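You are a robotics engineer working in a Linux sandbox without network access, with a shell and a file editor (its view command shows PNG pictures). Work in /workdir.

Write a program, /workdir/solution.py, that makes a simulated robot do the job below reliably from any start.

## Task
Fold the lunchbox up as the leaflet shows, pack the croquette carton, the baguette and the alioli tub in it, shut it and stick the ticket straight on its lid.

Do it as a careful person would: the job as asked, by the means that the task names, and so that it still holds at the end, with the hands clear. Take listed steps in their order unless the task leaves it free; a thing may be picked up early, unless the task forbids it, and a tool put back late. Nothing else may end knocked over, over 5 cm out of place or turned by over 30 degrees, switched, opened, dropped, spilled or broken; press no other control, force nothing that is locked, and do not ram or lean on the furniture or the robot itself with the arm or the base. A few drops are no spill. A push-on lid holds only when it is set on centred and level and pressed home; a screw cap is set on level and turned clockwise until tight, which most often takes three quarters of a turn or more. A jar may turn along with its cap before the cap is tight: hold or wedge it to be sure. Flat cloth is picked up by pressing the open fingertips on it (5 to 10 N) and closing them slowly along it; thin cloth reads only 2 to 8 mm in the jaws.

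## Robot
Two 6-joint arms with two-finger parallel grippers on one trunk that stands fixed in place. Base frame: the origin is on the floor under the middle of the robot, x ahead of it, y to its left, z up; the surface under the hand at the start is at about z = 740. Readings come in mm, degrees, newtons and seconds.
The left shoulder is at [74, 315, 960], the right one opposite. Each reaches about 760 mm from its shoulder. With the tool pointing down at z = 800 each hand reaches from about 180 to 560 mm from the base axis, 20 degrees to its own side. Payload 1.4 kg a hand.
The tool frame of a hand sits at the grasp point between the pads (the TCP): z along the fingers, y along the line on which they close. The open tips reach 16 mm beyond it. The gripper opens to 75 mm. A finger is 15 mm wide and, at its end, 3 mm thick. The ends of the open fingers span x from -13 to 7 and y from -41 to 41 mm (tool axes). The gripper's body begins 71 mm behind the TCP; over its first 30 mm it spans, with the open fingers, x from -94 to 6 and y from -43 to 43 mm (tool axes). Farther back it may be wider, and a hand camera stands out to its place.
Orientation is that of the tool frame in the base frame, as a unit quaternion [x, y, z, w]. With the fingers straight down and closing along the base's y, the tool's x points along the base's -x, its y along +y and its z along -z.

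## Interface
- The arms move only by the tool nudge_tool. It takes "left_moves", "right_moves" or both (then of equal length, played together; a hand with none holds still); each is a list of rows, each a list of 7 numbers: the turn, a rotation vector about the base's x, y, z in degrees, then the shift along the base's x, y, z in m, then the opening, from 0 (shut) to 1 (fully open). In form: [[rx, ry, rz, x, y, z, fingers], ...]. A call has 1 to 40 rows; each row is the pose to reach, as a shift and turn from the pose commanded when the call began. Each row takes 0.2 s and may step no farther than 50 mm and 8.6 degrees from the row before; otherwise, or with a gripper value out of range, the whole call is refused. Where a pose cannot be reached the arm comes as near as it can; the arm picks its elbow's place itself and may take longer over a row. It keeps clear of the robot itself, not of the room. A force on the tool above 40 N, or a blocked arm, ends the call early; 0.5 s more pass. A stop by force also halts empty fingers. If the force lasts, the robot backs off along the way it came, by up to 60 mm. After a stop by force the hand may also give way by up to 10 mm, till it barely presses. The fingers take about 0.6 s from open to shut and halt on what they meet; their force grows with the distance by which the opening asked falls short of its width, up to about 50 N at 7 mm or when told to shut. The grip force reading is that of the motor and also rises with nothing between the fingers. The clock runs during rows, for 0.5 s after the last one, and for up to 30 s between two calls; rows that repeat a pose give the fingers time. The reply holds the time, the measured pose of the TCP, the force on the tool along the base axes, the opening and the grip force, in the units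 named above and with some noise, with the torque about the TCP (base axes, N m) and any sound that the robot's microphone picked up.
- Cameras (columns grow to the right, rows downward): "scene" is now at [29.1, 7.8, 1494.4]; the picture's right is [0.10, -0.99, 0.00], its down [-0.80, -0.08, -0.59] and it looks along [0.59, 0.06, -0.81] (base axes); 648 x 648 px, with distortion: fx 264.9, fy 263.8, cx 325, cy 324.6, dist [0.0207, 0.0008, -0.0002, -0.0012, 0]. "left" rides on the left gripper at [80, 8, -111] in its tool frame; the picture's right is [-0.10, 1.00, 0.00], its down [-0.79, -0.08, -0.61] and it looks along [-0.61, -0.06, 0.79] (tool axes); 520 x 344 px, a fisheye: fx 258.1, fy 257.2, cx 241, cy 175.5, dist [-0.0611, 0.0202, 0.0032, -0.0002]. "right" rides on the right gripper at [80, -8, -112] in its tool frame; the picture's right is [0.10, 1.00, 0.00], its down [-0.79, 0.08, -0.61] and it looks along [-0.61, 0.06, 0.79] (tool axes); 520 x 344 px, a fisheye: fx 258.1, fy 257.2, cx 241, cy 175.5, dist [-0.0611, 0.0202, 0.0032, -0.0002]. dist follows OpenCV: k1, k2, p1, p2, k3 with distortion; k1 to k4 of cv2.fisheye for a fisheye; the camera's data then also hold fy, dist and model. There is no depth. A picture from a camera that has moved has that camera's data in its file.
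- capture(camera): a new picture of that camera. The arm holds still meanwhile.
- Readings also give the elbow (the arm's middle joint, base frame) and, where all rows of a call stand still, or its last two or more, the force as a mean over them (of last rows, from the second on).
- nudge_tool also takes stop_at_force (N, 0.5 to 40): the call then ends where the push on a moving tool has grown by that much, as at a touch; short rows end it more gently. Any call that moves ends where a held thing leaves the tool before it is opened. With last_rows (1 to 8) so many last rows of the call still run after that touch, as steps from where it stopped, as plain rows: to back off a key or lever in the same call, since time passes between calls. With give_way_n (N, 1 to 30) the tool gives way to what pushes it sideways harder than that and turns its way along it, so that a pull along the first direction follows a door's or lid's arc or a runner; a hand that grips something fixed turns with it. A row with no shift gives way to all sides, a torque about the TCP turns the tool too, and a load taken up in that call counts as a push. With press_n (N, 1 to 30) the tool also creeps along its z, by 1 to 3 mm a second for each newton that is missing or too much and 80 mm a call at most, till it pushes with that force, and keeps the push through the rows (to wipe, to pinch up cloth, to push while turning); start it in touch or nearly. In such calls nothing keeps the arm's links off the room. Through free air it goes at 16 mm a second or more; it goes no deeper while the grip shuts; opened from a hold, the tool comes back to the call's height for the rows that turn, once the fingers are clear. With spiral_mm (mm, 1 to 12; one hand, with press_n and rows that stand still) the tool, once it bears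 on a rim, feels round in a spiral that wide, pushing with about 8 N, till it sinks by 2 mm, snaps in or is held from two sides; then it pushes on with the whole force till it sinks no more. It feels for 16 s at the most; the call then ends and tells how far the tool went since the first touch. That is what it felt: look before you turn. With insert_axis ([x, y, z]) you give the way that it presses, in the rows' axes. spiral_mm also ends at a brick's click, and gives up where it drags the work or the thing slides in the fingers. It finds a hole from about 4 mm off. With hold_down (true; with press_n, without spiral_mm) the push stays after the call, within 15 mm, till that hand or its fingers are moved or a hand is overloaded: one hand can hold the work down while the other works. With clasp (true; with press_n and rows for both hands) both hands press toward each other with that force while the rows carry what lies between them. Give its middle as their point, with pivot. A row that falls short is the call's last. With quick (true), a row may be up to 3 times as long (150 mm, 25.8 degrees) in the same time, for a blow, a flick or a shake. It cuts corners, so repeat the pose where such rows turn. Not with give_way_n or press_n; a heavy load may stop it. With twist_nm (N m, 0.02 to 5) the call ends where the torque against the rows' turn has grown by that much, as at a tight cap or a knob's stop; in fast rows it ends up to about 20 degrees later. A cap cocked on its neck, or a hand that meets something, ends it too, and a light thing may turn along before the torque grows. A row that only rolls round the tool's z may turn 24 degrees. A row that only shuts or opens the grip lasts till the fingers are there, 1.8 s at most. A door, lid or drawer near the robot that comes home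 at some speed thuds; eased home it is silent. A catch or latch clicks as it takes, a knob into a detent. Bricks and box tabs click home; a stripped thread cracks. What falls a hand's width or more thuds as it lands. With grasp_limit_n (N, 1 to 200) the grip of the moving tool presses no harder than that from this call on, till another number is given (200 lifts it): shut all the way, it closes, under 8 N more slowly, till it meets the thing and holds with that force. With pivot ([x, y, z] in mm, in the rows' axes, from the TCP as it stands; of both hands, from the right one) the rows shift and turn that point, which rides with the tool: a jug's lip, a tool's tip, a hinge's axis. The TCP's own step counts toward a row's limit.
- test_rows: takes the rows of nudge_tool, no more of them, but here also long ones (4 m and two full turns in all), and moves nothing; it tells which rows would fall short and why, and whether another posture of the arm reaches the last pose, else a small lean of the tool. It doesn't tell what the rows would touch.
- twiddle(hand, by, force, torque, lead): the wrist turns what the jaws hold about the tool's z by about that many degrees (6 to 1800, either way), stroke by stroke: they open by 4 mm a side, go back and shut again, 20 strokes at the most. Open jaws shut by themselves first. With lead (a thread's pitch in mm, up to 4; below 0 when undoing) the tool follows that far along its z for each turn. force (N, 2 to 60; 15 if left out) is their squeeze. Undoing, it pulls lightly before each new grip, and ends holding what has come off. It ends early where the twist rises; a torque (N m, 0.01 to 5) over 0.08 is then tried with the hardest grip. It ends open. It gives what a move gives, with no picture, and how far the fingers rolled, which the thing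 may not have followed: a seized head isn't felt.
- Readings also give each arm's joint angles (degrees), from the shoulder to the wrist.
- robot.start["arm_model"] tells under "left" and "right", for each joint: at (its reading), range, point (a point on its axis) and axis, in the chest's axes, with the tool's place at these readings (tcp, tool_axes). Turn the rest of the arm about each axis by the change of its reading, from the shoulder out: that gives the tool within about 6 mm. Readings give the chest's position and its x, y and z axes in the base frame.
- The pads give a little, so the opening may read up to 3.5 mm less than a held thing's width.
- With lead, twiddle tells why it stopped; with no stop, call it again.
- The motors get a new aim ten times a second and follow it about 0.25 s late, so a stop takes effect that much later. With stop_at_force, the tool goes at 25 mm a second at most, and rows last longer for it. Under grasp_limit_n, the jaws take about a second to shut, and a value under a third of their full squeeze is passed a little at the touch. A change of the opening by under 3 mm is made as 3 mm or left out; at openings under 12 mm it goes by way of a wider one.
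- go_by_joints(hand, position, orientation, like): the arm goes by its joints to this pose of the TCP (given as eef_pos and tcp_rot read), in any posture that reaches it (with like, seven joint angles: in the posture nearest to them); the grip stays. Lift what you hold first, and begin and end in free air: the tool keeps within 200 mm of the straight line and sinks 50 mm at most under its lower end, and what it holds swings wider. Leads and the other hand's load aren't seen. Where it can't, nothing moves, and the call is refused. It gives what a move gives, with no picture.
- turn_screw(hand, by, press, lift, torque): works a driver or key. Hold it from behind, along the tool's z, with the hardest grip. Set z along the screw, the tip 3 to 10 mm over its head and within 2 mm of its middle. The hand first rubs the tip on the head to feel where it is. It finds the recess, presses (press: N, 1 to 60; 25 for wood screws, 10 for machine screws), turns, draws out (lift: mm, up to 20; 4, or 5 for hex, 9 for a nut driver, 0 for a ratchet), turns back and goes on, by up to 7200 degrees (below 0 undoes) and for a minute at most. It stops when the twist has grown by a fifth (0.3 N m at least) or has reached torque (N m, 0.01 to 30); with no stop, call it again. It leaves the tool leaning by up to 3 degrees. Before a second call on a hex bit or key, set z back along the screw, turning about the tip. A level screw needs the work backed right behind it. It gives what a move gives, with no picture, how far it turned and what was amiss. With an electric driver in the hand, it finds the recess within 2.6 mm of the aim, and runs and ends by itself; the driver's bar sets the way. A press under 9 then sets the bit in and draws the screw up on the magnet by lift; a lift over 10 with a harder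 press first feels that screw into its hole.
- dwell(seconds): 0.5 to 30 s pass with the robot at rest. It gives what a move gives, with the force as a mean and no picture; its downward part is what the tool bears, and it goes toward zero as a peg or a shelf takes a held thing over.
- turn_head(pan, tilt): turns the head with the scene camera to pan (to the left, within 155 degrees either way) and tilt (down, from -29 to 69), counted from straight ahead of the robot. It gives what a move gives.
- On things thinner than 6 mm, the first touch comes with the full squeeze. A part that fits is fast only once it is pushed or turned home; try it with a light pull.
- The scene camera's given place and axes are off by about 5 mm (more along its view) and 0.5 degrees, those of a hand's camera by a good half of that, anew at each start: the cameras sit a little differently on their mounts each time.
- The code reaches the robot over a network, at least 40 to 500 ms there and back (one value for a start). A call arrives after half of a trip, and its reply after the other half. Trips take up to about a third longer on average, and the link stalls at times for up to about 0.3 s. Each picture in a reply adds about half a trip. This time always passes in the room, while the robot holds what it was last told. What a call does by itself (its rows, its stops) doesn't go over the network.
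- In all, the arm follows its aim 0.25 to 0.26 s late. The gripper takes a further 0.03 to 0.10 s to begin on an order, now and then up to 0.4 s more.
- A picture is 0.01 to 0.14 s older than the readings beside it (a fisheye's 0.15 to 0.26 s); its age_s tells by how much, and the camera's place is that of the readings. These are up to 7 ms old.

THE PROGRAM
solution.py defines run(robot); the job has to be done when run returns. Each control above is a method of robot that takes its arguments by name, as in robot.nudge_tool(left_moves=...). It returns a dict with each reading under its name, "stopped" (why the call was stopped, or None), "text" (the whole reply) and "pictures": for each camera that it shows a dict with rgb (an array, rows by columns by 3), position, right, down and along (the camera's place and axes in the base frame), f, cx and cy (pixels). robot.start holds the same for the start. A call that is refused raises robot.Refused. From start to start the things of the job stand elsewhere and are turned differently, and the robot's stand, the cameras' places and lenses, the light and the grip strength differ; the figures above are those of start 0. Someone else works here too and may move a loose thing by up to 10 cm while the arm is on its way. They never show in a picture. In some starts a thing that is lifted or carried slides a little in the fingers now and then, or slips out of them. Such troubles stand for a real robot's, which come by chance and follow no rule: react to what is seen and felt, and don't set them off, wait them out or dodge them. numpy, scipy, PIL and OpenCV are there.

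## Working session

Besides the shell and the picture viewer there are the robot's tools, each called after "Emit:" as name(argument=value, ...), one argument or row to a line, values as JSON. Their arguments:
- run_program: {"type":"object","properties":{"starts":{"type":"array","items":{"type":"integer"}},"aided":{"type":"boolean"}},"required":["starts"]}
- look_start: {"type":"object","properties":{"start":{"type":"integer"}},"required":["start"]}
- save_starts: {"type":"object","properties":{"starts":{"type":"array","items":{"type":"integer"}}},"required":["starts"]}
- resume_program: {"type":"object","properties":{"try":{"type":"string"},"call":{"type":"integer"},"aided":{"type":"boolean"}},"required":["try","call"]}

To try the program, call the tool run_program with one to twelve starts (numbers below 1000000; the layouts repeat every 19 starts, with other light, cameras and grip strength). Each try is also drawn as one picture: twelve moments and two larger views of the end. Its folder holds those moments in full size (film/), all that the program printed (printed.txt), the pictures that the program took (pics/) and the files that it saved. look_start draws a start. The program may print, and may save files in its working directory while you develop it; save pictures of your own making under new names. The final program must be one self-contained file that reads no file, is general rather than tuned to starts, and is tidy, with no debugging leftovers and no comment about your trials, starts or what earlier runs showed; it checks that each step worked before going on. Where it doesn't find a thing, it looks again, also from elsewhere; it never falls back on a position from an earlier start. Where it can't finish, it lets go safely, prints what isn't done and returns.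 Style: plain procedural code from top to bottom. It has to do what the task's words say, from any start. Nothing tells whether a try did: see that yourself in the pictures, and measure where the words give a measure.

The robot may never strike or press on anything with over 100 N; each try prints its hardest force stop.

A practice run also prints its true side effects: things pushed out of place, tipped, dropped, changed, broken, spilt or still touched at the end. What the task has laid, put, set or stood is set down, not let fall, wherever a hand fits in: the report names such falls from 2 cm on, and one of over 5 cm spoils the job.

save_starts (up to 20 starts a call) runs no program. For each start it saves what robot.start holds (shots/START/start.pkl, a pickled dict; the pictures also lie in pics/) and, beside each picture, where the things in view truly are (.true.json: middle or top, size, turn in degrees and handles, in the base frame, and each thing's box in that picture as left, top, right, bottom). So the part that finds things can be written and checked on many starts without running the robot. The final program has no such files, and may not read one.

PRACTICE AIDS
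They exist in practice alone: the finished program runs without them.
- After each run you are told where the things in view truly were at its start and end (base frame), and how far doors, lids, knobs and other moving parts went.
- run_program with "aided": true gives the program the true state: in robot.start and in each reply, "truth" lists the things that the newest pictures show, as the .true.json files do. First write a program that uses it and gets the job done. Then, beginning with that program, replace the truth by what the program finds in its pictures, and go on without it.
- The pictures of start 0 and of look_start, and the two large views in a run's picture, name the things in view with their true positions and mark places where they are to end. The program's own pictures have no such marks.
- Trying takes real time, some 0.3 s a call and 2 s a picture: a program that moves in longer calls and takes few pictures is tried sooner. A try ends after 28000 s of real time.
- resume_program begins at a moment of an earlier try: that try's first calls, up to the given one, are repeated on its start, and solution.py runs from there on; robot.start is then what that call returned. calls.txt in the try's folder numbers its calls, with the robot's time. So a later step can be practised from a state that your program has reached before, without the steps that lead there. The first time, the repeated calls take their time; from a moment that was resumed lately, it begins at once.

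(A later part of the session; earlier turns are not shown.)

```bash
cd /workdir && cat dev.py tmp/lg.py tmp/tk.py tmp/tk2.py tmp/ed.py
```

```text
# ================================================================ DEV
import pickle, base64, time, traceback, copy
np.set_printoptions(precision=1, suppress=True, linewidth=220)
A=np.array
SHORT={'right front ear':'right front ear','left front ear':'left front ear','right back ear':'right back ear','left back ear':'left back ear','front wall':'front','back wall':'back','right outer wall':'right outer','left outer wall':'left outer','right wall top':'right top','left wall top':'left top','right inner wall':'right inner','left inner wall':'left inner','lid':'lid','tuck flap':'tuck','right lid wing':'right wing','left lid wing':'left wing'}
PIV={'lunchbox front wall':(-61.5,0),'lunchbox back wall':(61.5,0),'lunchbox left outer wall':(0,103.2),'lunchbox right outer wall':(0,-103.2)}
D=dict(views=[],events=[]); LOG=[]
def log(*a):
    LOG.append(' '.join(map(str,a)))
def brief(a): return ' '.join(f"{''.join(w[0] for w in k.split()).upper() if ' ' in k else k}={v:.0f}" for k,v in sorted(a.items()) if abs(v)>1.5 and not (abs(v-90)<2.5 and ('ear' in k or S['folds'].get('left inner',0)>80 and k not in('lid','tuck') and 'wing' not in k)))
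def true_box(T):
    if 'lunchbox' not in T: return None
    b=T['lunchbox']; yaw=wrapped(b['yaw']+90,180)
    k=cos(b['tilt']); P=A([(0,0)]+[PIV[n] for n in PIV if n in T],float); P[:,0]=61.5+(P[:,0]-61.5)*k
    Q=A([b['centre'][:2]]+[T[n]['pivot'][:2] for n in PIV if n in T],float)
    p,q=P-P.mean(0),Q-Q.mean(0); z=((p[:,0]-1j*p[:,1])*(q[:,0]+1j*q[:,1])).sum()+3000*np.exp(1j*np.radians(yaw))
    yaw=np.degrees(np.angle(z)); return np.r_[Q.mean(0)-turned(yaw)[:2,:2]@P.mean(0),yaw]
def gauged(x):
    a,b=S.get('gauge',(np.zeros(3),np.zeros(3)))
    return np.r_[b[:2]+turned(b[2]-a[2])[:2,:2]@(x[:2]-a[:2]),x[2]+b[2]-a[2]]
def true_state(T):
    f={SHORT[t['name'][9:]]:t['now'] for t in T.values() if 'now' in t}; x=true_box(T); things={}; more={}
    if x is not None: f['base']=float(T['lunchbox']['tilt']); x=gauged(x)
    for n in SIZES:
        if n in T: things[n]=gauged(vec(*T[n]['centre'][:2],T[n]['yaw']+90*(n=='ticket'))); more[n]=(T[n]['centre'][2]-740,T[n]['tilt'])
    return dict(box=x,folds=f,things=things,more=more)
def probe(tag,*args):
    out=['  %-9s #%d t%.0f'%(tag,S['calls'],S['last']['time'])]
    for h in args:
        if isinstance(h,str) and h in HANDS:
            p,R=tip_pose(h); g,Rg=goal_pose(h); B=turned(S['box'][2])
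            out+=[h[0],in_box(p).round().astype(int),'e',(p-g)@B,'r%.0f'%norm(rotvec(R@Rg.T)),'F',(A(S['last'][h+'_contact_force'])@B).round().astype(int),'g',gap_of(h)]
        else: out.append(h)
    if tag=='share': S['share']=args[0]; return
    if tag=='match' and S.get('inside'): S.setdefault('scores',[]).append(args[0]+args[2]); return
    if S['last'].get('truth') and 'gauge' in S and tag!='match':
        if tag.endswith('!'):
            e=dict(kind='probe',args=(tag,),before=state(),first=len(D['views']),step=S.get('step')); [snap(c) for c in ('scene',)+HANDS]; e.update(last=len(D['views']),truth=true_state(S['T']),after=e['before']); D['events'].append(e)
        t=true_state({**{t['name']:t for t in S['last']['truth']},**S['T']}); out+=['|','' if t['box'] is None else t['box']-S['box'],brief(t['folds'])]
    log(*out)
class Counting:
    def __init__(s,r): s.r=r; s.start=r.start; s.Refused=r.Refused
    def __getattr__(s,n):
        f=getattr(s.r,n)
        def g(**k):
            S['calls']+=1; r=f(**k)
            if n=='capture': S['T'].update({t['name']:t for t in r.get('truth') or []})
            else:
                S['T']={}
                for l in r['text'].split('\n'):
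                    if l.startswith(('heard','stopped')) or 'out of reach' in l: log('    >> #%d'%S['calls'],l.replace(', approached as far as the arm can','')[:110],*([r[h+'_contact_force'] for h in HANDS] if 'limit' in l else []))
            return r
        return g
_snap=snap
def snap(camera):
    v=_snap(camera)
    pic={k:v[k] for k in ('position','right','down','along','f','fy','cx','cy','dist','model')}; pic['rgb']=cv2.imencode('.png',v['rgb'],[cv2.IMWRITE_PNG_COMPRESSION,1])[1]
    D['views'].append(dict(camera=camera,pic=pic,q={h:S[h]['q'] for h in HANDS},gaps={h:gap_of(h) for h in HANDS},call=S['calls']))
    return v
def state(): return copy.deepcopy({k:v for k,v in S.items() if k not in('robot','last','T')})
def recorded(kind,real,cheat):
    def f(*args,**kw):
        if S.get('inside'): return real(*args,**kw)
        e=dict(kind=kind,args=args,before=state(),first=len(D['views']),step=S.get('step')); D['events'].append(e); S['inside']=1; t0=time.process_time(); r=None
        try:
            if kind in CHEAT or real is None:
                take(S['robot'].dwell(seconds=0.5))
                for c in ('scene',)+HANDS: snap(c)
                return cheat(true_state(S['T']),*args)
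            r=real(*args,**kw); return r
        finally:
            S['inside']=0; t=true_state(S['T']); e.update(last=len(D['views']),truth=t,after=state())
            if kind in('look','survey'):
                log(' ',kind,'e%d #%d'%(len(D['events'])-1,S['calls']),S['box'],'moved',S['box']-e['before']['box'],'q%.2f'%S.get('share',0),brief(S['folds']),*(['| ERR',S['box']-t['box'],' '.join('%s%+.0f'%(k,fold(k)-v) for k,v in t['folds'].items() if abs(fold(k)-v)>3)] if kind not in CHEAT and t['box'] is not None else []),'%.1fs'%(time.process_time()-t0))
            else:
                log(' ',kind,'e%d #%d'%(len(D['events'])-1,S['calls']),*S.pop('scores',[]),'' if r is None else A(r),*['%s%s'%(n[:3],p.round().astype(int))+('' if n not in t['things'] else ' err%s z%.0f t%.0f'%(np.r_[(p-t['things'][n])[:2],wrapped(p[2]-t['things'][n][2],180)*(n!='alioli tub')],*t['more'][n])) for n,p in S['things'].items() if n in args])
            if kind=='look' and S['packed']: log('     in box',*['%s%s y%.0f z%.0f t%.0f'%(n[:3],in_box(above(p,0))[:2].round(),wrapped(p[2]-S['box'][2]-90*(n!='ticket'),180),*t['more'][n]) for n,p in t['things'].items() if norm(in_box(above(p,0)))<130])
    return f
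def cheat_look(t,*a):
    if t['box'] is not None: S['box']=t['box']
    S['folds'].update(t['folds'])
def cheat_things(t,*a):
    S['things'].update(t['things']); p=S['things']['ticket']; S['things']['feeder']=p+43*vec(cos(p[2]),sin(p[2]),0)
look=recorded('look',globals().get('look'),cheat_look); survey=recorded('survey',globals().get('survey'),cheat_look)
find_things=recorded('things',find_things,cheat_things); spot=recorded('spot',spot,cheat_things)
ticket_in_hand=recorded('inhand',ticket_in_hand,None)
_scene=calibrate_scene
def calibrate_scene():
    _scene(); t=true_box(S['T'])
    if t is not None: S['gauge']=(t,S['box'])
    log('  scene',S['box'],t,S['scene']['calibration'])
STEPS[0]=(STEPS[0][0],calibrate_scene,*STEPS[0][2:])
_setup=setup
def setup(robot):
    if STATE: S.update(pickle.loads(base64.b64decode(STATE))); S.update(robot=Counting(robot),last=robot.start,T={}); [S[h].setdefault('load',None) for h in HANDS]; S.setdefault('doubted',np.zeros(3)); S.setdefault('fallen',None); S.setdefault('seen',(S['box'],dict(S['folds'])))
    else:
        _setup(Counting(robot)); S.update(calls=0,T={},key=str(A(S['left']['at']).round(1).tolist())+str(round(robot.start['pictures']['left']['f'],1)))
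        for h,c in zip(HANDS,CALS.get(S['key'],())): S[h].update(calibration=A(c),calibrated=True)
_perform=perform; _print=print
def print(*a):
    log('!!',*a); _print('#%d'%S['calls'],*a); S['troubles']=S.get('troubles',0)+1
    if S['troubles']>MAXTROUBLE: raise SystemError('enough')
def perform(*step):
    i=[s[0] for s in STEPS].index(step[0])
    if i<FIRST: return True
    S['step']=i; S['troubles']=0; pickle.dump(state(),open('ckpt_%d.pkl'%i,'wb'))
    if i>LAST: raise SystemError('last step')
    log('=====',i,step[0],'#%d'%S['calls'],'t%.0f'%S['last']['time']); return _perform(*step)
_run=run
def run(robot):
    try: _run(robot)
    except SystemError as e: _print('END',e,S['step'])
    except Exception: log(traceback.format_exc()); _print(traceback.format_exc()[-400:])
    finally:
        open('log.txt','w').write('\n'.join(LOG)+'\n'); pickle.dump(D,open('data.pkl','wb'))
# usage: lg.py RUNGLOB steps(comma) [maxlines] [regex]
import sys,re,glob
steps=[int(s) for s in sys.argv[2].split(',')] if sys.argv[2]!='-' else range(99); mx=int(sys.argv[3]) if len(sys.argv)>3 else 40; rx=sys.argv[4] if len(sys.argv)>4 else ''
for f in sorted(glob.glob('runs/%s/log.txt'%sys.argv[1])):
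    print('##',f.split('/')[1]); step=-1; old={}; n=0
    for l in open(f):
        l=l.rstrip()
        if l.startswith('====='): step=int(l.split()[1]); n=0; 
        if rx and not re.search(rx,l) and not l.startswith('!!'): continue
        if step not in steps: continue
        new={k:int(v) for k,v in re.findall(r'(\w+)=(-?\d+)',l)}
        l=re.sub(r' ?\w+=-?\d+','',l); ch=[]
        for k,v in new.items():
            if abs(old.get(k,999)-v)>2: ch.append('%s%d'%(k,v)); old[k]=v
        if new:
            for k in list(old):
                if k not in new: ch.append(k+'.'); del old[k]
        l=re.sub(r' \d+\.\ds$','',l); l=re.sub(r'(#\d+) t\d+',r'\1',l)
        l=re.sub(r'\[([-\d. ]+)\]',lambda m:'['+','.join('%d'%round(float(x)) for x in m.group(1).split())+']',l)
        l=l.replace('moved [0,0,0]','').replace('| [0,0,0]','|').replace(' e [','e[').replace(' F [','F[')
        n+=1
        if n<=mx: print(re.sub(' +',' ',l).strip(),*ch)
import sys,glob,re
for f in sorted(glob.glob('runs/%s/log.txt'%sys.argv[1])):
    s=open(f).read()
    if '===== 20' not in s: continue
    s=s[s.index('===== 19'):]
    lids=[]
    for l in s.split('\n'):
        w=l.split()
        if not w or w[0] in('lid','astride','=====','in'): continue
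        m=re.search(r'\blid=(-?\d+)',l)
        if m and (not lids or lids[-1][1]!=m.group(1)): lids.append((w[0][:3],m.group(1)))
    print(f[5:8],f.split('start')[1][:-8],re.findall(r'tic\[ *(-?\d+)\. +(-?\d+)\.\] y(-?\d+) z\d+ t(\d+)',s).__repr__().replace("'",''),re.findall(r'inhand.*(\[.*\])',s),' '.join(a+b for a,b in lids))
import sys,glob,re
for f in sorted(glob.glob('runs/%s/log.txt'%sys.argv[1])):
    s=open(f).read()
    if '===== 20' not in s: continue
    a=s[s.index('===== 17'):s.index('===== 18')]; b=s[s.index('===== 18'):s.index('===== 19')]; c=s[s.index('===== 19'):]
    tr=lambda t,k:[int(x) for l in t.split('\n') if '|' in l and 'ERR' not in l for x in re.findall(r'\b%s=(-?\d+)'%k,l)]
    print(f[5:8],f.split('start')[1][:-8],'max',[max(tr(a,k)+[0]) for k in('tuck','LW','RW')],'rest',[(tr(b,k)+tr(c,k)+[0])[0] for k in('tuck','LW','RW')],'lidmax',max(tr(b,'lid')),'rest',tr(c,'lid')[0],'shut tuck',tr(c,'tuck')[:9:2],tr(c,'tuck')[-1:],'creep',min(tr(c[c.index('pressed'):c.index('lower')],'lid')))
import re,glob
def sub(name,new):
    for f in glob.glob('/workdir/src/*.py'):
        s=open(f).read(); m=re.search(r'^def %s\(.*?(?=^\S|\Z)'%name,s,re.S|re.M)
        if m:
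            s=s[:m.start()]+(new.strip('\n')+'\n\n\n' if new.strip() else '')+s[m.end():]; open(f,'w').write(s.rstrip('\n')+'\n'); return
    raise SystemExit('no def '+name)
def rep(old,new,count=1):
    hits=[f for f in glob.glob('/workdir/src/*.py')+['/workdir/dev.py'] if old in open(f).read()]
    n=sum(open(f).read().count(old) for f in hits)
    if n!=count: raise SystemExit('%d hits for %r'%(n,old))
    for f in hits: s=open(f).read(); open(f,'w').write(s.replace(old,new))
```

Emit:
resume_program(
  try="089_start55",
  call=640,
  aided=true,
)

```text
start 55: the program ran to its end; ended at 1216 s after 202 calls; force stops 0; side effects: order croquettes was dropped, not set down; order roll was dropped, not set down; croquette carton was let fall 7 cm into its place; baguette was let fall 8 cm into its place; picture: runs/093_start55/film.png
truly, at the start (base frame, mm): lunchbox middle [341.0, 74.0, 741.0], turned -118.0 degrees; croquette carton middle [577.0, 290.0, 756.0], turned 157.0 degrees; lunchbox inside top [344.0, 72.0, 743.0], turned -118.0 degrees; baguette middle [318.0, 436.0, 755.0], turned 63.0 degrees; alioli tub middle [279.0, 295.0, 762.0], turned 89.0 degrees; ticket middle [442.0, -407.0, 815.0], turned -53.0 degrees; lunchbox right outer wall middle [277.0, -45.0, 741.0], turned to 0.0 degrees (shut 90.0, open 0.0); lunchbox right wall top middle [260.0, -75.0, 741.0], turned to 0.0 degrees (shut 90.0, open 0.0); lunchbox right front ear middle [200.0, 5.0, 741.0], turned to -0.0 degrees (shut 90.0, open 0.0); lunchbox right inner wall middle [244.0, -106.0, 741.0], turned to 0.0 degrees (shut 90.0, open 0.0); lunchbox right back ear middle [361.0, -81.0, 741.0], turned to 0.0 degrees (shut 90.0, open 0.0); lunchbox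 left front ear middle [320.0, 230.0, 741.0], turned to -0.0 degrees (shut 90.0, open 0.0); lunchbox front wall middle [259.0, 118.0, 741.0], turned to 0.0 degrees (shut 90.0, open 0.0); lunchbox back wall middle [423.0, 30.0, 741.0], turned to -0.0 degrees (shut 90.0, open 0.0); lunchbox left outer wall middle [404.0, 193.0, 741.0], turned to 0.0 degrees (shut 90.0, open 0.0); lunchbox left wall top middle [421.0, 224.0, 741.0], turned to 0.0 degrees (shut 90.0, open 0.0)
truly, at the end (base frame, mm): lunchbox middle [403.0, -2.0, 741.0], turned -88.0 degrees; croquette carton middle [387.0, -6.0, 759.0], turned 92.0 degrees; lunchbox inside top [407.0, -2.0, 743.0], turned -88.0 degrees; baguette middle [437.0, -22.0, 758.0], turned -85.0 degrees; alioli tub middle [501.0, 457.0, 762.0], turned 1.0 degrees; ticket middle [442.0, -407.0, 815.0], turned -53.0 degrees; label feeder middle [477.0, -381.0, 777.0], turned -53.0 degrees; lunchbox left lid wing middle [463.0, 115.0, 865.0], turned to 0.0 degrees (shut 90.0, open 0.0); lunchbox left wall top middle [399.0, 98.0, 804.0], turned to 90.7 degrees (shut 90.0, open 0.0); lunchbox right lid wing middle [471.0, -116.0, 865.0], turned to 0.0 degrees (shut 90.0, open 0.0); lunchbox right wall top middle [406.0, -103.0, 804.0], turned to 92.7 degrees (shut 90.0, open 0.0); lunchbox left outer wall middle [399.0, 101.0, 773.0], turned to 89.6 degrees (shut 90.0, open 0.0); lunchbox right outer wall middle [406.0, -106.0, 773.0], turned to 89.6 degrees (shut 90.0, open 0.0); lunchbox left inner wall middle [400.0, 94.0, 773.0], turned to 88.7 degrees (shut 90.0, open 0.0); lunchbox right inner wall middle [406.0, -99.0, 773.0], turned to 86.6 degrees (shut 90.0, open 0.0)
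truly, parts that move: lunchbox right outer wall turns from 90 (shut) to 0 (open) degrees: 0 at the start, -0.4 to 90.4 on the way, 89.6 at the end; lunchbox right wall top turns from 90 (shut) to 0 (open) degrees: 0 at the start, 0 to 99.5 on the way, 92.7 at the end; lunchbox right front ear turns from 90 (shut) to 0 (open) degrees: -0 at the start, -0 to 172 on the way, 89.5 at the end; lunchbox right inner wall turns from 90 (shut) to 0 (open) degrees: 0 at the start, 0 to 109.9 on the way, 86.6 at the end; lunchbox right back ear turns from 90 (shut) to 0 (open) degrees: 0 at the start, 0 to 172 on the way, 89.5 at the end; lunchbox left front ear turns from 90 (shut) to 0 (open) degrees: -0 at the start, -0 to 172 on the way, 89.5 at the end; lunchbox front wall turns from 90 (shut) to 0 (open) degrees: 0 at the start, 0 to 127.3 on the way, 89.4 at the end; lunchbox back wall turns from 90 (shut) to 0 (open) degrees: -0 at the start, -0 to 90.2 on the way, 89.4 at the end
#674 pack the baguette: dropped for test
#778 pack the croquette carton: dropped for test
#801 pack the croquette carton: the hand met something on its way to the croquette carton
#818 pack the croquette carton: the hand met something on its way to the croquette carton
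#835 pack the croquette carton: the hand met something on its way to the croquette carton
#835 Not done: pack the croquette carton, pack the alioli tub, fold the lid's flaps, crease the lid, shut the lid, stick the ticket on, press the lid home
```

```bash
cd /workdir && python3 tmp/lg.py '093*' 14,15 70
```

```text
## 093_start55
===== 14 pack the baguette #640
match #641 s bag 0.23 [425,-16,91]
things e0 #643 s1.61 s1.09 s1.08 bag[315,432,63] err[-3,-4,0] z15 t0 cro[575,291,-24] err[-2,0,-1] z16 t0 ali[498,455,0] err[-3,-3,0] z22 t0
spot e1 #646 l1.69 bag[314,435,63] err[-4,-1,0] z15 t0
spot e2 #649 l1.68 bag[314,436,63] err[-4,0,0] z15 t0
nearing #649 l [-83,429,42]e[1,-1,0] r0F[0,0,2] g 75.1 | [-1,0,0] RI86 RT93
spot e3 #653 l1.66 bag[314,436,63] err[-4,0,0] z15 t0
nearing #653 l [-83,434,24]e[-1,-1,-1] r0F[0,0,1] g 75.1 | [-1,0,0]
spot e4 #658 l1.64 bag[314,436,63] err[-4,0,0] z15 t0
nearing #658 l [-80,438,7]e[0,0,0] r0F[0,-1,1] g 75.1 | [-1,0,0]
gripped #662 l [-80,438,8]e[0,0,0] r0F[0,0,1] g 37.1 6.8 | [-1,0,0]
lifted #663 l [-78,437,63]e[4,3,0] r1F[-1,0,-2] g 37.1 | [-1,0,0]
look e5 #669 [399,1,1] q0.88 | ERR [0,0,0] LI87 LT93
drop! #671 l [11,-10,108]e[0,0,-2] r0F[0,0,0] g 75.1 | LI. LT.
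!! pack the baguette: dropped for test
guess #692 0.10240627 0.9226441631504922 |
survey e7 #692 [399,1,1] q0.92 | ERR [0,0,0] LI87 LT93
things e8 #694 s1.28 s1.08 s1.08 bag[431,-2,-78] err[-2,0,-1] z18 t0 cro[575,291,-24] err[-2,0,-1] z16 t0 ali[498,455,0] err[-3,-3,0] z22 t0
nearing #696 l [19,5,43]e[-2,2,-2] r1F[0,0,1] g 49.0 | LI. LT.
nearing #700 l [26,0,28]e[-1,2,-2] r1F[-4,3,1] g 49.0 |
nearing #705 l [32,-4,12]e[-1,2,-1] r0F[-2,4,1] g 49.0 | [1,-1,0]
gripped #712 l [33,-7,14]e[1,-1,1] r0F[-2,1,2] g 34.7 7.1 | [2,-2,1]
lifted #713 l [-13,201,108]e[2,1,-2] r2F[4,-1,0] g 34.7 | [2,-2,1]
look e9 #719 [402,-1,2] moved [3,-2,2] q0.91 | ERR [1,0,0] LI87 LT93
above #723 l [12,-19,62]e[0,0,0] r0F[0,1,-2] g 34.7 | [-1,0,0] LI. LT.
down #727 l [33,-20,16]e[1,-2,2] r1F[-2,2,0] g 34.3 | [-1,0,0]
left #729 l [19,-2,137]e[8,-6,7] r2F[-1,-1,-1] g 40.5 | [-1,0,0]
look e10 #734 [403,-1,2] q0.94 | ERR [1,0,0] LI87 LT93
match #735 s bag 1.32 [433,-20,95]
===== 15 pack the croquette carton #735
match #736 s cro 0.84 [376,-34,94]
things e11 #738 s1.09 s1.08 cro[575,291,-24] err[-2,0,-1] z16 t0 ali[498,455,0] err[-3,-3,0] z22 t0
spot e12 #741 l1.09 cro[577,290,-23] err[0,-1,0] z16 t0
spot e13 #744 l1.07 cro[577,290,-24] err[0,-1,-1] z16 t0
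nearing #744 l [180,286,52]e[-1,0,-4] r1F[0,0,1] g 74.5 | [-1,0,0]
spot e14 #751 l1.07 cro[577,290,-23] err[0,-1,0] z16 t0
nearing #751 l [185,286,38]e[1,1,-2] r0F[-5,1,1] g 74.5 | [-1,0,0]
spot e15 #758 l1.06 cro[577,290,-24] err[0,-1,-1] z16 t0
nearing #758 l [189,285,21]e[1,1,-1] r0F[-7,1,1] g 74.5 | [-1,0,0]
gripped #766 l [186,285,18]e[-2,1,-4] r0F[0,1,0] g 51.3 8.8 | [-1,0,0]
lifted #767 l [185,287,74]e[3,1,-2] r1F[0,-1,-1] g 51.3 | [-1,0,0]
look e16 #773 [403,-1,2] q0.83 | ERR [1,0,0]
in box bag[33,-21] y3 z18 t0
>> #775 heard: thud
drop! #775 l [-16,-4,108]e[-1,1,-2] r1F[1,0,-1] g 75.1 | [-1,0,0] LI. LT.
!! pack the croquette carton: dropped for test
guess #797 0.10131469 0.9410112359550562 | [-1,0,0]
survey e18 #797 [402,-1,2] q0.94 | ERR [1,0,0] LI87 LT93
things e19 #799 s1.11 s1.08 cro[387,-4,-87] err[1,1,1] z19 t0 ali[498,455,0] err[-3,-3,0] z22 t0
nearing #801 l [-6,0,69]e[7,-3,9] r2F[0,1,2] g 66.0 | LI. LT.
!! pack the croquette carton: the hand met something on its way to the croquette carton
guess #814 0.10166865 0.9411764705882353 | [-1,0,0]
survey e20 #814 [403,-2,2] moved [1,0,0] q0.94 | ERR [1,0,0] LI87 LT93
things e21 #816 s1.11 s1.08 cro[388,-5,-88] err[1,0,0] z19 t0 ali[498,455,0] err[-3,-3,0] z22 t0
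nearing #818 l [-6,-1,68]e[7,-3,8] r2F[1,1,2] g 66.0 | [-1,0,0] lid-2 LI. LT.
!! pack the croquette carton: the hand met something on its way to the croquette carton
guess #831 0.101321615 0.9438990182328191 | [-1,0,0] lid.
survey e22 #831 [404,-2,2] q0.94 | ERR [1,0,0] LI87 LT93
things e23 #833 s1.11 s1.08 cro[388,-5,-88] err[1,1,0] z19 t0 ali[498,455,0] err[-3,-3,0] z22 t0
nearing #835 l [-6,0,68]e[7,-3,9] r2F[1,0,2] g 66.0 | [-1,0,0] lid-2 LI. LT.
!! pack the croquette carton: the hand met something on its way to the croquette carton
!! Not done: pack the croquette carton, pack the alioli tub, fold the lid's flaps, crease the lid, shut the lid, stick the ticket on, press the lid home
```

View /workdir/runs/093_start55/film.png

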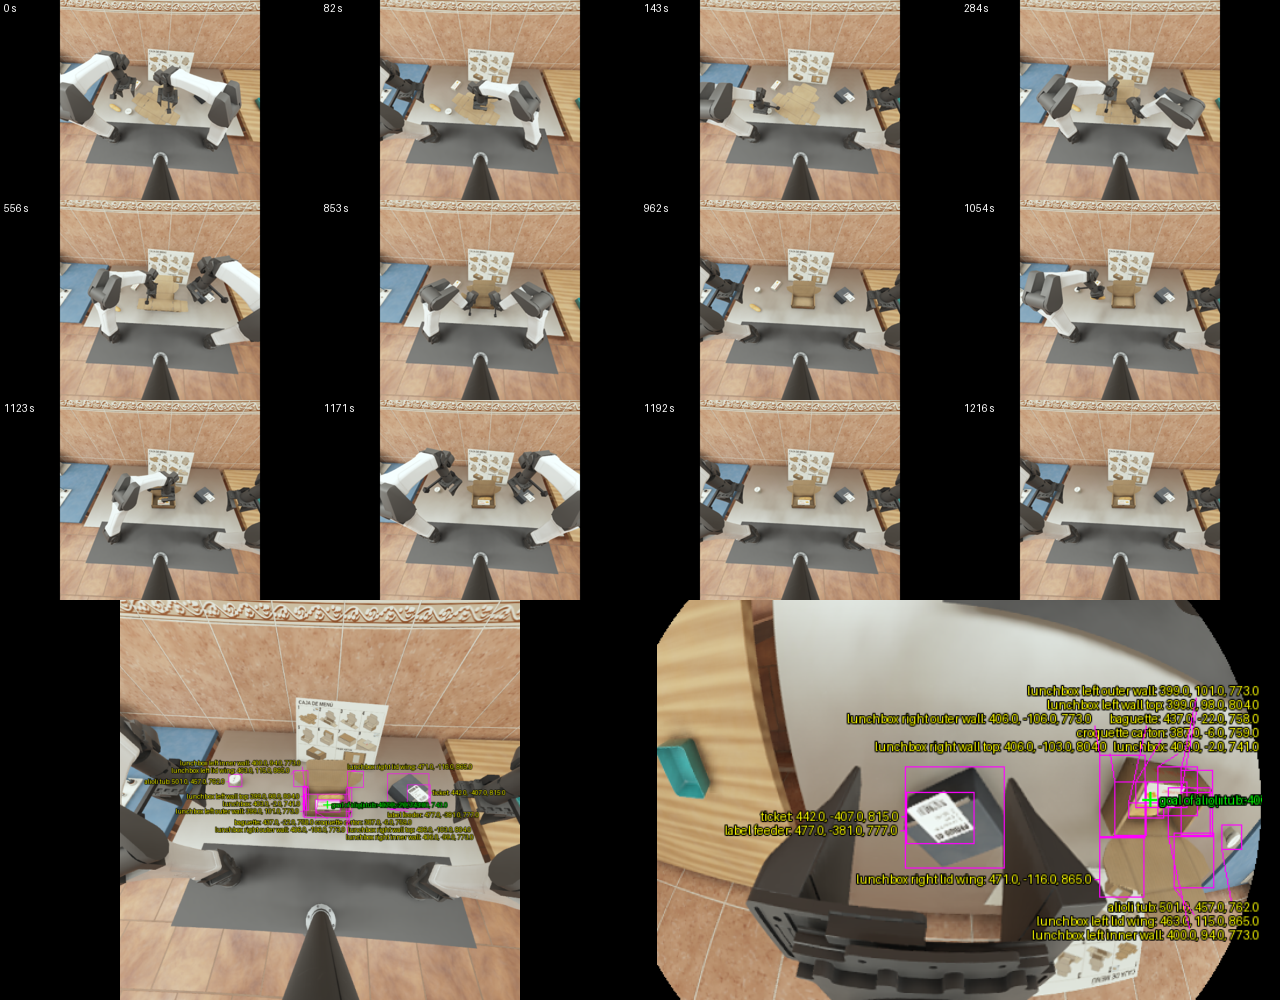

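```bash
cd /workdir && ls runs/093_start55 runs/089_start62 runs/090_start62 | tr '\n' ' '; echo; cat tmp/h.py; cat src/b_model.py; ls -la runs/093_start55/data.pkl; df -h /workdir | tail -1
```

```text
runs/089_start62: calls.txt ckpt_0.pkl ckpt_1.pkl ckpt_10.pkl ckpt_11.pkl ckpt_12.pkl ckpt_13.pkl ckpt_14.pkl ckpt_15.pkl ckpt_16.pkl ckpt_17.pkl ckpt_18.pkl ckpt_19.pkl ckpt_2.pkl ckpt_20.pkl ckpt_21.pkl ckpt_3.pkl ckpt_4.pkl ckpt_5.pkl ckpt_6.pkl ckpt_7.pkl ckpt_8.pkl ckpt_9.pkl film.png log.txt printed.txt solution.py  runs/090_start62: calls.txt film.png printed.txt solution.py  runs/093_start55: calls.txt ckpt_14.pkl ckpt_15.pkl data.pkl film film.png log.txt pics printed.txt solution.py 
import glob,pickle,copy,sys,time
_s=''.join(open(f).read() for f in sorted(glob.glob('/workdir/src/*.py')))
exec(compile(_s,'src','exec'))
def probe(*a): pass
np.set_printoptions(precision=1,suppress=True,linewidth=200)
def load(r): return pickle.load(open('/workdir/data/r/%s.pkl'%r,'rb'))
class Fake:
    class Refused(Exception): pass
    def __init__(s,vs): s.vs=vs
    def capture(s,camera):
        v=next(v for v in s.vs if v['camera']==camera); p=dict(v['pic']); p['rgb']=cv2.imdecode(p['rgb'],1); return dict(pictures={camera:p})
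def enter(D,i):
    e=D['events'][i]; S.clear(); S.update(copy.deepcopy(e['before'])); vs=D['views'][e['first']:e['last']]
    S['robot']=Fake(vs); S['last']={h+'_finger_gap':vs[0]['gaps'][h] for h in HANDS}
    for h in HANDS: S[h]['q']=vs[0]['q'][h]
    return e
def crop(v,im,centre,size=400):
    if v['camera']=='scene':
        c=project(v,centre[None])[0].round().astype(int); return cv2.getRectSubPix(im,(480,344),tuple(map(float,c*2)))
    return cv2.resize(im,None,fx=.5,fy=.5,interpolation=cv2.INTER_AREA)[::-1,::-1]
def overlay(v,box,folds,draw=True):
    im=cv2.resize(v['rgb'],None,fx=2,fy=2,interpolation=cv2.INTER_CUBIC)
    if draw:
        cs,_=cv2.findContours(cv2.resize(v['hidden'],None,fx=2,fy=2),cv2.RETR_LIST,cv2.CHAIN_APPROX_NONE); cv2.drawContours(im,cs,-1,(0,120,255),1)
        fr=panel_frames(box,folds); P=box_rims(fr); d=first_hit(fr,v['pose'][0],P-v['pose'][0])[0]
        ok=((1-d)*norm(P-v['pose'][0])<4)&((P-v['pose'][0])@v['pose'][1][:,2]>10)
        for p in project(v,P[ok]): cv2.circle(im,tuple((p*2+.5).round().astype(int).tolist()),1 if v['camera']=='scene' else 2,(0,255,0),-1)
    return crop(v,im,above(box,0)+vec(40,0,0))
def sheet(rows,name='/workdir/tmp/a.png'): cv2.imwrite(name,np.vstack([np.hstack(r) for r in rows])[:,:,::-1])
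Fake.dwell=lambda s,**k:None
def take(r): pass
import json
def enter_start(n):
    st=pickle.load(open('/workdir/shots/%d/start.pkl'%n,'rb'))
    class R:
        start=st
        def capture(s,camera): return dict(pictures={camera:st['pictures'][camera]})
    S.clear(); setup(R()); d={}
    for f in glob.glob('/workdir/shots/%d/pics/*.true.json'%n):
        T=json.load(open(f)); d.update({t['name']:t for t in (T if isinstance(T,list) else T['things'])})
    return d
def plan_rgb(v,low,high,h,step):
    return np.dstack([plan_view(dict(v,c=v['rgb'][:,:,k].astype(float)),'c',low,high,h,step)[0] for k in range(3)]).astype(np.uint8)[::-1,::-1].copy()


# ---------------------------------------------------------------- the lunchbox
# Its frame: u toward the lid, v to the left, z up from the table. A fold is 0 when flat and 90 when done.

def mirrored(half):
    return [(u, -v) for u, v in half[::-1]]


def make_panels():
    """Each panel's parent, a point on its crease, the crease's direction and its outline in the flat blank."""
    panels = {}
    for name, parent, u, half in (
            ("base", "table", 61.5, [(-61.5, 103.2), (61.5, 103.2)]),
            ("front", "base", -61.5, [(-113.5, 0.01), (-116.5, 7.5), (-124, 11), (-124, 99.8), (-61.5, 99.8)]),
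            ("back", "base", 61.5, [(61.5, 99.8), (124.5, 99.8)]),
            ("lid", "back", 124.5, [(124.5, 91.7), (244.5, 91.7)]),
            ("tuck", "lid", 244.5, [(244.5, 87.2), (281, 87), (291, 83.5), (298.3, 76), (301, 66)])):
        panels[name] = (parent, vec(u, 0, 1.5), vec(0, np.sign(u - np.mean(half, 0)[0]), 0), half + mirrored(half))
    ear = [(65, 99.8), (65, 152.8), (69, 156.8), (106.6, 156.8), (120.4, 134), (122.5, 99.8)]
    for hand, side in SIDE.items():
        for name, parent, v, outline in (
                ("front ear", "front", 99.8, [(-u, v) for u, v in ear[::-1]]),
                ("back ear", "back", 99.8, ear),
                ("outer", "base", 103.2, [(-62.5, 103.2), (-62.5, 166.3), (62.5, 166.3), (62.5, 103.2)]),
                ("top", hand + " outer", 166.3, [(-59, 166.3), (-59, 173.1), (59, 173.1), (59, 166.3)]),
                ("inner", hand + " top", 173.1, [(-58.3, 173.1), (-55.8, 234.3), (55.8, 234.3), (58.3, 173.1)]),
                ("wing", "lid", 91.7, [(127, 91.7), (130.6, 105.3), (140.3, 119.6), (156.4, 133), (178.6, 145.7), (219.7, 145.7), (238, 91.7)])):
            panels[hand + " " + name] = (parent, vec(0, side * v, 1.5), vec(side, 0, 0), outline if side > 0 else mirrored(outline))
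    return panels


def rim(outline, step):
    """Points along an outline, and the outward direction at each."""
    corners = np.c_[outline, np.zeros(len(outline))]
    sense = np.sign(cross(corners, np.roll(corners, -1, 0))[:, 2].sum())
    points, outward = [], []
    for a, b in zip(corners, np.roll(corners, -1, 0)):
        count = int(round(norm(b - a) / step))
        points += [a + (b - a) * (k + 0.5) / count for k in range(count)]
        outward += [sense * cross(unit(b - a), UP)] * count
    return np.array(points), np.array(outward)


def make_chart():
    """The number of the panel at each half millimetre of the flat blank."""
    chart = np.full((1280, 1280), 255, np.uint8)
    for number, panel in enumerate(PANELS.values()):
        cv2.fillPoly(chart, [np.int32((np.array(panel[3]) + 320) * 32)], number, shift=4)
    return chart


PANELS = make_panels()
RIMS = [rim(panel[3], 6) for panel in PANELS.values()]
CHART = make_chart()


def panel_frames(box, folds):
    """For each panel the turn and shift that take it from the flat blank to where it is."""
    frames = {"table": (turned(box[2]), vec(box[0], box[1], TABLE))}
    for name, (parent, crease, axis, _) in PANELS.items():
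        (R0, t0), R = frames[parent], rot(axis * folds.get(name, 0.0))
        frames[name] = (R0 @ R, t0 + R0 @ (crease - R @ crease))
    return list(frames.values())[1:]


def box_rims(frames):
    return np.concatenate([(points + 1.5 * UP) @ R.T + t for (points, _), (R, t) in zip(RIMS, frames)])


def first_hit(frames, eye, directions):
    """How far each ray from the eye goes before it meets a panel, and that panel's number."""
    depth, panel = np.full(len(directions), np.inf), np.full(len(directions), -1)
    for number, (R, t) in enumerate(frames):
        origin, d = (eye - t) @ R, directions @ R
        reach = (1.5 - origin[2]) / (d[:, 2] + 1e-12)
        cell = np.clip((origin[:2] + reach[:, None] * d[:, :2] + 320) * 2 + 0.5, 0, 1279).astype(int)
        hit = (CHART[cell[:, 1], cell[:, 0]] == number) & (reach > 0) & (reach < depth)
        depth[hit], panel[hit] = reach[hit], number
    return depth, panel


def along(*direction):
    return turned(S["box"][2]) @ vec(*direction)


def at(u, v, z):
    return above(S["box"], 0) + along(u, v, z)


def in_box(p):
    return (p - at(0, 0, 0)) @ turned(S["box"][2])


def held(camera, swing=0.0, tilt=0.0):
    return attitude(S["box"][2] + camera, swing, tilt)


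def fold(name):
    return S["folds"].get(name, 0.0)


def curl_of(hand):
    return fold(hand + " top") + fold(hand + " inner")


# ---------------------------------------------------------------- the other things
# Each is kept as its middle's x and y and the heading of its length.

SIZES = {"baguette": vec(129, 41, 31), "croquette carton": vec(110, 52, 32), "alioli tub": vec(56, 56, 43),
         "ticket": vec(80, 60, 75), "feeder": vec(118, 120, 75)}


def distance_to(name, points):
    place, size = S["things"][name], SIZES[name]
    local = (points - above(place, size[2] / 2)) @ turned(place[2])
    return norm(np.maximum(np.abs(local) - size / 2, 0)).min()
-rw-r--r-- 1 agent agent 21161890 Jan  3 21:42 runs/093_start55/data.pkl
/dev/vda        252G  2.5G   79G   4% /
```

```bash
cd /workdir && cat tmp/t22.py; grep -n "^ *80[0-2]\b" runs/093_start55/calls.txt | cut -c1-300
```

```text
import sys; sys.argv=sys.argv[:1]
src0=open('tmp/dry2.py').read(); exec(src0[:src0.index("if __name__")])
dry(7,43,-99,[3]); S['folds']={k:90 for k in PANELS if k not in('base','lid','tuck') and 'wing' not in k}
import time
for n in FOODS:
    S['packed']=[m for m in FOODS if m!=n]
    for v in ((-16,20,175) if n!='alioli tub' else (50,64,140)):
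        out=[]
        for u in (-32,-25,-15,0,12,22,28,33):
            S['things'][n]=vec(*at(u,v,0)[:2],97); t=time.time(); g=plan_grasp(n); out.append('-%.0fs'%(time.time()-t) if not g else '%d/%d/%d/%d'%g)
        print(n[:3],v,*out)
800:800 1154.8 s nudge_tool
801:801 1156.2 s nudge_tool
802:802 1157.2 s nudge_tool
```

```bash
cd /workdir && cat runs/090_start62/printed.txt | cut -c1-400 | head -20; tail -5 runs/090_start62/solution.py | cut -c1-300; cp runs/093_start55/data.pkl data/r/093_55.pkl; cat src/c_sight.py
```

```text
[('lunchbox', [396.0, 0.0, 741.0], -89.0, 0), ('baguette', [426.0, -15.0, 855.0], 91.0, 17)] [('lunchbox lid', 0.0), ('lunchbox tuck flap', -0.1)]
[('lunchbox', [396.0, 0.0, 741.0], -89.0, 0), ('baguette', [425.0, -13.0, 855.0], 92.0, 17)] [('lunchbox lid', 0.0), ('lunchbox tuck flap', -0.1)]
[424.0, -19.0, 858.5] 30.0 stopped in row 1 (left hand): the held thing left the tool; the commanded pose is now the measured one
[('lunchbox', [397.0, 0.0, 741.0], -89.0, 0), ('baguette', [416.0, -16.0, 758.0], 98.0, 0)] [('lunchbox lid', 0.0), ('lunchbox tuck flap', -0.1)]
[('lunchbox', [397.0, 0.0, 741.0], -89.0, 0), ('baguette', [416.0, -16.0, 758.0], 98.0, 0)] [('lunchbox lid', 0.0), ('lunchbox tuck flap', -0.1)]
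[425.1, -19.8, 859.3] 18.2 stopped in row 1 (left hand): the held thing left the tool; the commanded pose is now the measured one
[('lunchbox', [397.0, 0.0, 741.0], -89.0, 0), ('baguette', [416.0, -16.0, 758.0], 98.0, 0)] [('lunchbox lid', 0.0), ('lunchbox tuck flap', -0.1)]
[('lunchbox', [397.0, 0.0, 741.0], -89.0, 0), ('baguette', [416.0, -16.0, 758.0], 98.0, 0)] [('lunchbox lid', 0.0), ('lunchbox tuck flap', -0.1)]
[425.3, -19.8, 856.5] 0.7 None
[('lunchbox', [397.0, 0.0, 741.0], -89.0, 0), ('baguette', [416.0, -16.0, 758.0], 98.0, 0)] [('lunchbox lid', 0.0), ('lunchbox tuck flap', -0.1)]
[('lunchbox', [397.0, 0.0, 741.0], -89.0, 0), ('baguette', [416.0, -16.0, 758.0], 98.0, 0)] [('lunchbox lid', 0.0), ('lunchbox tuck flap', -0.1)]
            r=robot.capture(camera=c)
            print([(t['name'],t['centre'],t['yaw'],t['tilt']) for t in r['truth'] if t['name'] in('baguette','lunchbox')], [(t['name'],t['now']) for t in r['truth'] if t['name'] in('lunchbox lid','lunchbox tuck flap')])
    show()
    for k in range(3):
        r=robot.nudge_tool(left_moves=[[0,0,0,0,0,-0.011,0]]); print(r['left_eef_pos'],r['left_finger_gap'],r['stopped']); show()


# ---------------------------------------------------------------- seeing

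def project(view, points, pose=None):
    p, R = pose or view["pose"]
    x, y, z = ((points - p) @ R).T
    k = view["dist"]
    if view["model"] == "fisheye":
        r = np.hypot(x, y) + 1e-9
        angle = np.arctan2(r, z)
        scale = angle * np.polyval([*k[::-1], 1], angle ** 2) / r
        x, y = x * scale, y * scale
    else:
        x, y = x / np.maximum(z, 1), y / np.maximum(z, 1)
        r2 = x * x + y * y
        scale = np.polyval([k[4], k[1], k[0], 1], np.minimum(r2, 4)) + 2 * k[2] * y + 2 * k[3] * x
        x, y = x * scale + k[3] * r2, y * scale + k[2] * r2
    return np.c_[view["f"] * x + view["cx"], view["fy"] * y + view["cy"]]


def camera_pose(view, calibration=None):
    camera = view["camera"]
    c = S[camera]["calibration"] if calibration is None else calibration
    if camera == "scene":
        return view["position"] + view["axes"] @ c[3:], view["axes"] @ rot(c[:3])
    (p, R), (shift, turn) = true_chain(camera, view["q"], c)[:2], S[camera]["mount"]
    return p + R @ (shift - TIP + c[9:12]), R @ rot(c[6:9]) @ turn


def block(low, high, count=4):
    return np.stack(np.meshgrid(*np.linspace(low, high, count).T), -1).reshape(-1, 3)


def hand_shapes(gap):
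    """Clouds of points in the tool's frame for the two fingers, their rail, the wrist, the camera's stalk and the camera."""
    half, rail = gap / 2, max(45, gap / 2 + 18)
    finger = np.concatenate([block((max(z - 19, -80), half, z), (7, half + min(8 - 0.3 * z, 24), z), 2) for z in np.linspace(-70, 16, 15)])
    return [finger, finger * [1, -1, 1], block((-96, -rail, -100), (7, rail, -69)), block((-76, -32, -240), (-12, 32, -85)),
            block((-10, -10, -132), (75, 10, -108)), block((70, -26, -136), (106, 26, -100))]


def robot_parts(camera):
    """Clouds of points whose hulls cover the robot."""
    parts = []
    for hand in HANDS:
        p, R, joints, axes = true_chain(hand, S[hand]["q"])
        parts += [(shape - TIP) @ R.T + p for shape in hand_shapes(gap_of(hand))[:3 if hand == camera else 6]]
        arm = [*joints[1:3], joints[2] + 60 * unit(cross(joints[3] - joints[2], axes[2])), *joints[3:5]]
        if hand != camera:
            parts += [np.concatenate([block(q - 33, q + 33, 2) for q in np.linspace(a, b, 5)]) for a, b in zip(arm, arm[1:])]
    return parts + [block((-100, y, 850), (160, y + 100, 868)) for y in range(-500, 500, 100)]


def snap(camera):
    """A picture, with its camera's pose, how light and how card-coloured it is, and what the robot hides."""
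    view = dict(S["robot"].capture(camera=camera)["pictures"][camera], camera=camera, q=S[camera].get("q"))
    view["axes"] = camera_axes(view)
    view["pose"] = eye, axes = camera_pose(view)
    red, green, blue = np.log(cv2.GaussianBlur(view["rgb"].astype(np.float32), (0, 0), 0.7) + 3).transpose(2, 0, 1)
    hidden = cv2.morphologyEx(np.uint8(view["rgb"].max(2) < 20), cv2.MORPH_OPEN, np.ones((5, 5)))
    for part in robot_parts(camera):
        part = part[unit(part - eye) @ axes[:, 2] > 0.2]
        if len(part) > 2:
            cv2.fillConvexPoly(hidden, cv2.convexHull(np.int32(project(view, part).round())), 1)
    tone, margin = green - blue - 0.45 * (red - green), 9 if camera in HANDS else 3
    return dict(view, light=green, white=blue, tone=tone, crust=tone + 0.15 * green, hidden=cv2.dilate(hidden, np.ones((margin, margin))))


def sample(image, pixels, outside=0.0):
    return map_coordinates(image, [pixels[..., 1], pixels[..., 0]], order=int(image.dtype != np.uint8), cval=outside)


def plan_view(view, key, low, high, height, step):
    """The picture laid on a level plane, its rows along x and its columns along y, and where it is clear."""
    x, y = np.meshgrid(np.arange(low[0], high[0], step), np.arange(low[1], high[1], step), indexing="ij")
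    pixels = project(view, np.c_[x.ravel(), y.ravel(), np.full(x.size, TABLE + height)]).reshape(*x.shape, 2)
    return sample(view[key], pixels), 1 - sample(view["hidden"], pixels, 1).astype(np.float32)


def find_steps(view, key, pixels, normals, reach, least, either=False):
    """For each pixel, how far along its normal the picture falls off, and whether it does so clearly."""
    offsets = np.arange(-reach - 3, reach + 3.1, 0.5)
    line = pixels[:, None] + offsets[:, None] * normals[:, None]
    beside = (normals[:, ::-1] * [1, -1])[:, None]
    profile = sum(sample(view[key], line + k * beside) for k in (-1, 0, 1)) / 3
    clear = sample(view["hidden"], line, 1) == 0
    fall = (profile[:, :-6] - profile[:, 6:]) * (clear[:, :-6] & clear[:, 6:])
    fall, offsets = np.abs(fall) if either else fall, offsets[3:-3]
    best = np.argmax((np.minimum(fall, 2 * least + 0.2 * fall) * np.exp(-0.35 * (offsets / reach) ** 2))[:, 3:-3], 1) + 3
    near = np.take_along_axis(fall, best[:, None] + np.arange(-3, 4), 1)
    weights = np.maximum(near - 0.6 * near[:, 3:4], 0) + 1e-9
    shown = clear[:, clear.shape[1] // 2]
    return offsets[best] + 0.5 * weights @ np.arange(-3, 4) / weights.sum(1), (near[:, 3] > least) & shown, shown


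def picture_normals(view, points, tangents, outward, pose=None):
    pixels = project(view, points, pose)
    normals = unit(project(view, points + tangents, pose) - pixels)[:, ::-1] * [1, -1]
    return pixels, normals * np.sign(((project(view, points + outward, pose) - pixels) * normals).sum(1))[:, None]


def match_box(view, pose, frames, reach):
    """Pairs the rims that stand out against the background with the steps in colour near them."""
    points = box_rims(frames)
    outward = np.concatenate([o @ R.T for (_, o), (R, _) in zip(RIMS, frames)])
    faces = np.concatenate([np.tile(R[:, 2], (len(o), 1)) for (_, o), (R, _) in zip(RIMS, frames)])
    tangents = cross(faces, outward)
    away = unit(cross(unit(points - pose[0]), tangents))
    away *= np.sign((away * outward).sum(1))[:, None]
    thickness = 1.5 * faces * np.clip(5 * (faces * away).sum(1), -1, 1)[:, None]
    free = (points - pose[0]) @ pose[1][:, 2] > 30
    for beyond in (2.5, 7):
        free &= first_hit(frames, pose[0], points + beyond * away - pose[0])[1] < 0
    index = np.flatnonzero(free)
    pixels, normals = picture_normals(view, (points + thickness)[index], tangents[index], away[index], pose)
    offsets, found, shown = find_steps(view, "tone", pixels, normals, reach, 0.045)
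    return dict(index=index[found], thickness=thickness[index[found]], normals=normals[found],
                pixels=(pixels + (offsets[:, None] + 0.25) * normals)[found], shown=shown.sum())


def box_errors(view, pose, points, match):
    return ((project(view, points[match["index"]] + match["thickness"], pose) - match["pixels"]) * match["normals"]).sum(1)


def improve(errors, x, spread, scale):
    """Two robust least-squares steps for unknowns x that are thought to lie within spread of zero."""
    for _ in range(2):
        e = errors(x)
        J = np.array([(errors(x + d) - e) / 0.01 for d in 0.01 * np.eye(len(x))])
        weighted = J * 0.15 / (scale ** 2 + e ** 2)
        x = x - np.linalg.solve(weighted @ J.T + np.diag(spread ** -2.0), weighted @ e + x / spread ** 2)
    return x


def search_box(view, reach, turn):
    """How well and where, so far and so much turned from its last place, the box as it is folded fits the card's colour best."""
    step, best = 5, (0, S["box"])
    low = S["box"][:2] - reach
    tone, clear = plan_view(view, "tone", low - (220, 300), low + 2 * reach + (400, 300), 0, step)
    tone = np.clip(tone, 0.1, 0.24) * clear
    cells = np.stack(np.meshgrid(np.arange(-220, 400, step), np.arange(-300, 300, step), 0, indexing="ij"), -1)[:, :, 0]
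    rays = (cells + above(S["box"], 0) - view["pose"][0]).reshape(-1, 3)
    for yaw in S["box"][2] + np.arange(-turn, turn + 1, 3):
        frames = panel_frames(vec(*S["box"][:2], yaw), S["folds"])
        inside = np.float32(first_hit(frames, view["pose"][0], rays)[1] >= 0).reshape(cells.shape[:2])
        score = 0
        for sign, band in ((1, inside - cv2.erode(inside, np.ones((15, 15)))), (-1, cv2.dilate(inside, np.ones((9, 9))) - inside)):
            count = cv2.matchTemplate(clear, band, cv2.TM_CCORR)
            score = score + sign * cv2.matchTemplate(tone, band, cv2.TM_CCORR) / (count + 1) - (count < 0.5 * band.sum())
        if score.max() > best[0]:
            best = (score.max(), vec(*(low + step * np.array(np.unravel_index(score.argmax(), score.shape))), yaw))
    return best


def calibrate_scene():
    """Finds the flat blank, and by its outline how the scene camera sits."""
    park(*HANDS)
    S["box"] = vec(350, 0, 0)
    view = snap("scene")
    box, x = search_box(view, 300, 48)[1], np.zeros(9)

    def errors(x):
        return box_errors(view, camera_pose(view, x[3:]), box_rims(panel_frames(box + x[:3], {})), match)

    for reach in (6, 4, 2, 2):
        match = match_box(view, camera_pose(view, x[3:]), panel_frames(box + x[:3], {}), reach)
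        x = improve(errors, x, vec(50, 50, 10, 0.4, 0.4, 0.4, 3, 3, 8), max(0.5, reach / 6))
    S["box"], S["scene"]["calibration"] = box + x[:3], x[3:]
    require((np.abs(errors(x)) < 1).sum() > max(100, 0.6 * match["shown"]), "the flat lunchbox was not found")
    S["seen"] = (S["box"], {})


# Places from which a hand looks at the blank: ahead, to its own side, height, turn, swing and tilt.
TOUR = [(-30, 200, 200, 20, 20, 0), (-30, 120, 190, 0, 5, 0), (-40, 0, 110, 0, 0, 0), (10, -30, 130, 0, 30, 12), (0, 60, 120, -40, 15, 0),
        (70, 90, 110, 0, 0, -20), (-20, 100, 130, 0, 40, 0), (-40, 70, 100, 90, 0, 0), (-20, 10, 130, 90, 0, 55), (-40, 50, 130, 90, 25, -25),
        (20, 110, 150, 90, 42, 0), (130, 260, 170, 80, 10, 45), (60, 340, 170, 70, 30, 0), (-60, 280, 160, 50, 10, 0)]


def fit_arm(hand, views):
    frames, x = panel_frames(S["box"], {}), np.zeros(18)
    points = box_rims(frames)

    def errors(x):
        return np.concatenate([box_errors(v, camera_pose(v, USUAL_CALIBRATION + x), points, m) for v, m in zip(views, matches)])

    for reach in (40, 30, 20, 12, 6, 3, 3):
        matches = [match_box(v, camera_pose(v, USUAL_CALIBRATION + x), frames, reach) for v in views]
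        x = improve(errors, x, CALIBRATION_SPREAD, max(0.7, reach / 6))
    probe("arm", x.round(1), (np.abs(errors(x)) < 1).sum(), sum(m["shown"] for m in matches))
    require((np.abs(errors(x)) < 1).sum() > 0.5 * sum(m["shown"] for m in matches), "its pictures do not fit the flat lunchbox")
    S[hand].update(calibration=USUAL_CALIBRATION + x, calibrated=True)


def calibrate_arm(hand):
    """Has the hand look at the flat blank from many places, to learn where its fingertips and camera really are."""
    s, box, views = SIDE[hand], S["box"], []
    centre = vec(np.clip(box[0], 355, 400), np.clip(box[1], -50, 50), TABLE)
    for ahead, aside, height, turn, swing, tilt in TOUR:
        go(hand, way(centre + vec(ahead, s * aside, height), attitude(180 - s * turn, swing, s * tilt), speed=250), way(rows=3))
        views.append(snap(hand))
    calibrate_scene()
    require(norm(S["box"] - box) < 2.5, "the lunchbox was moved meanwhile")
    fit_arm(hand, views)
```

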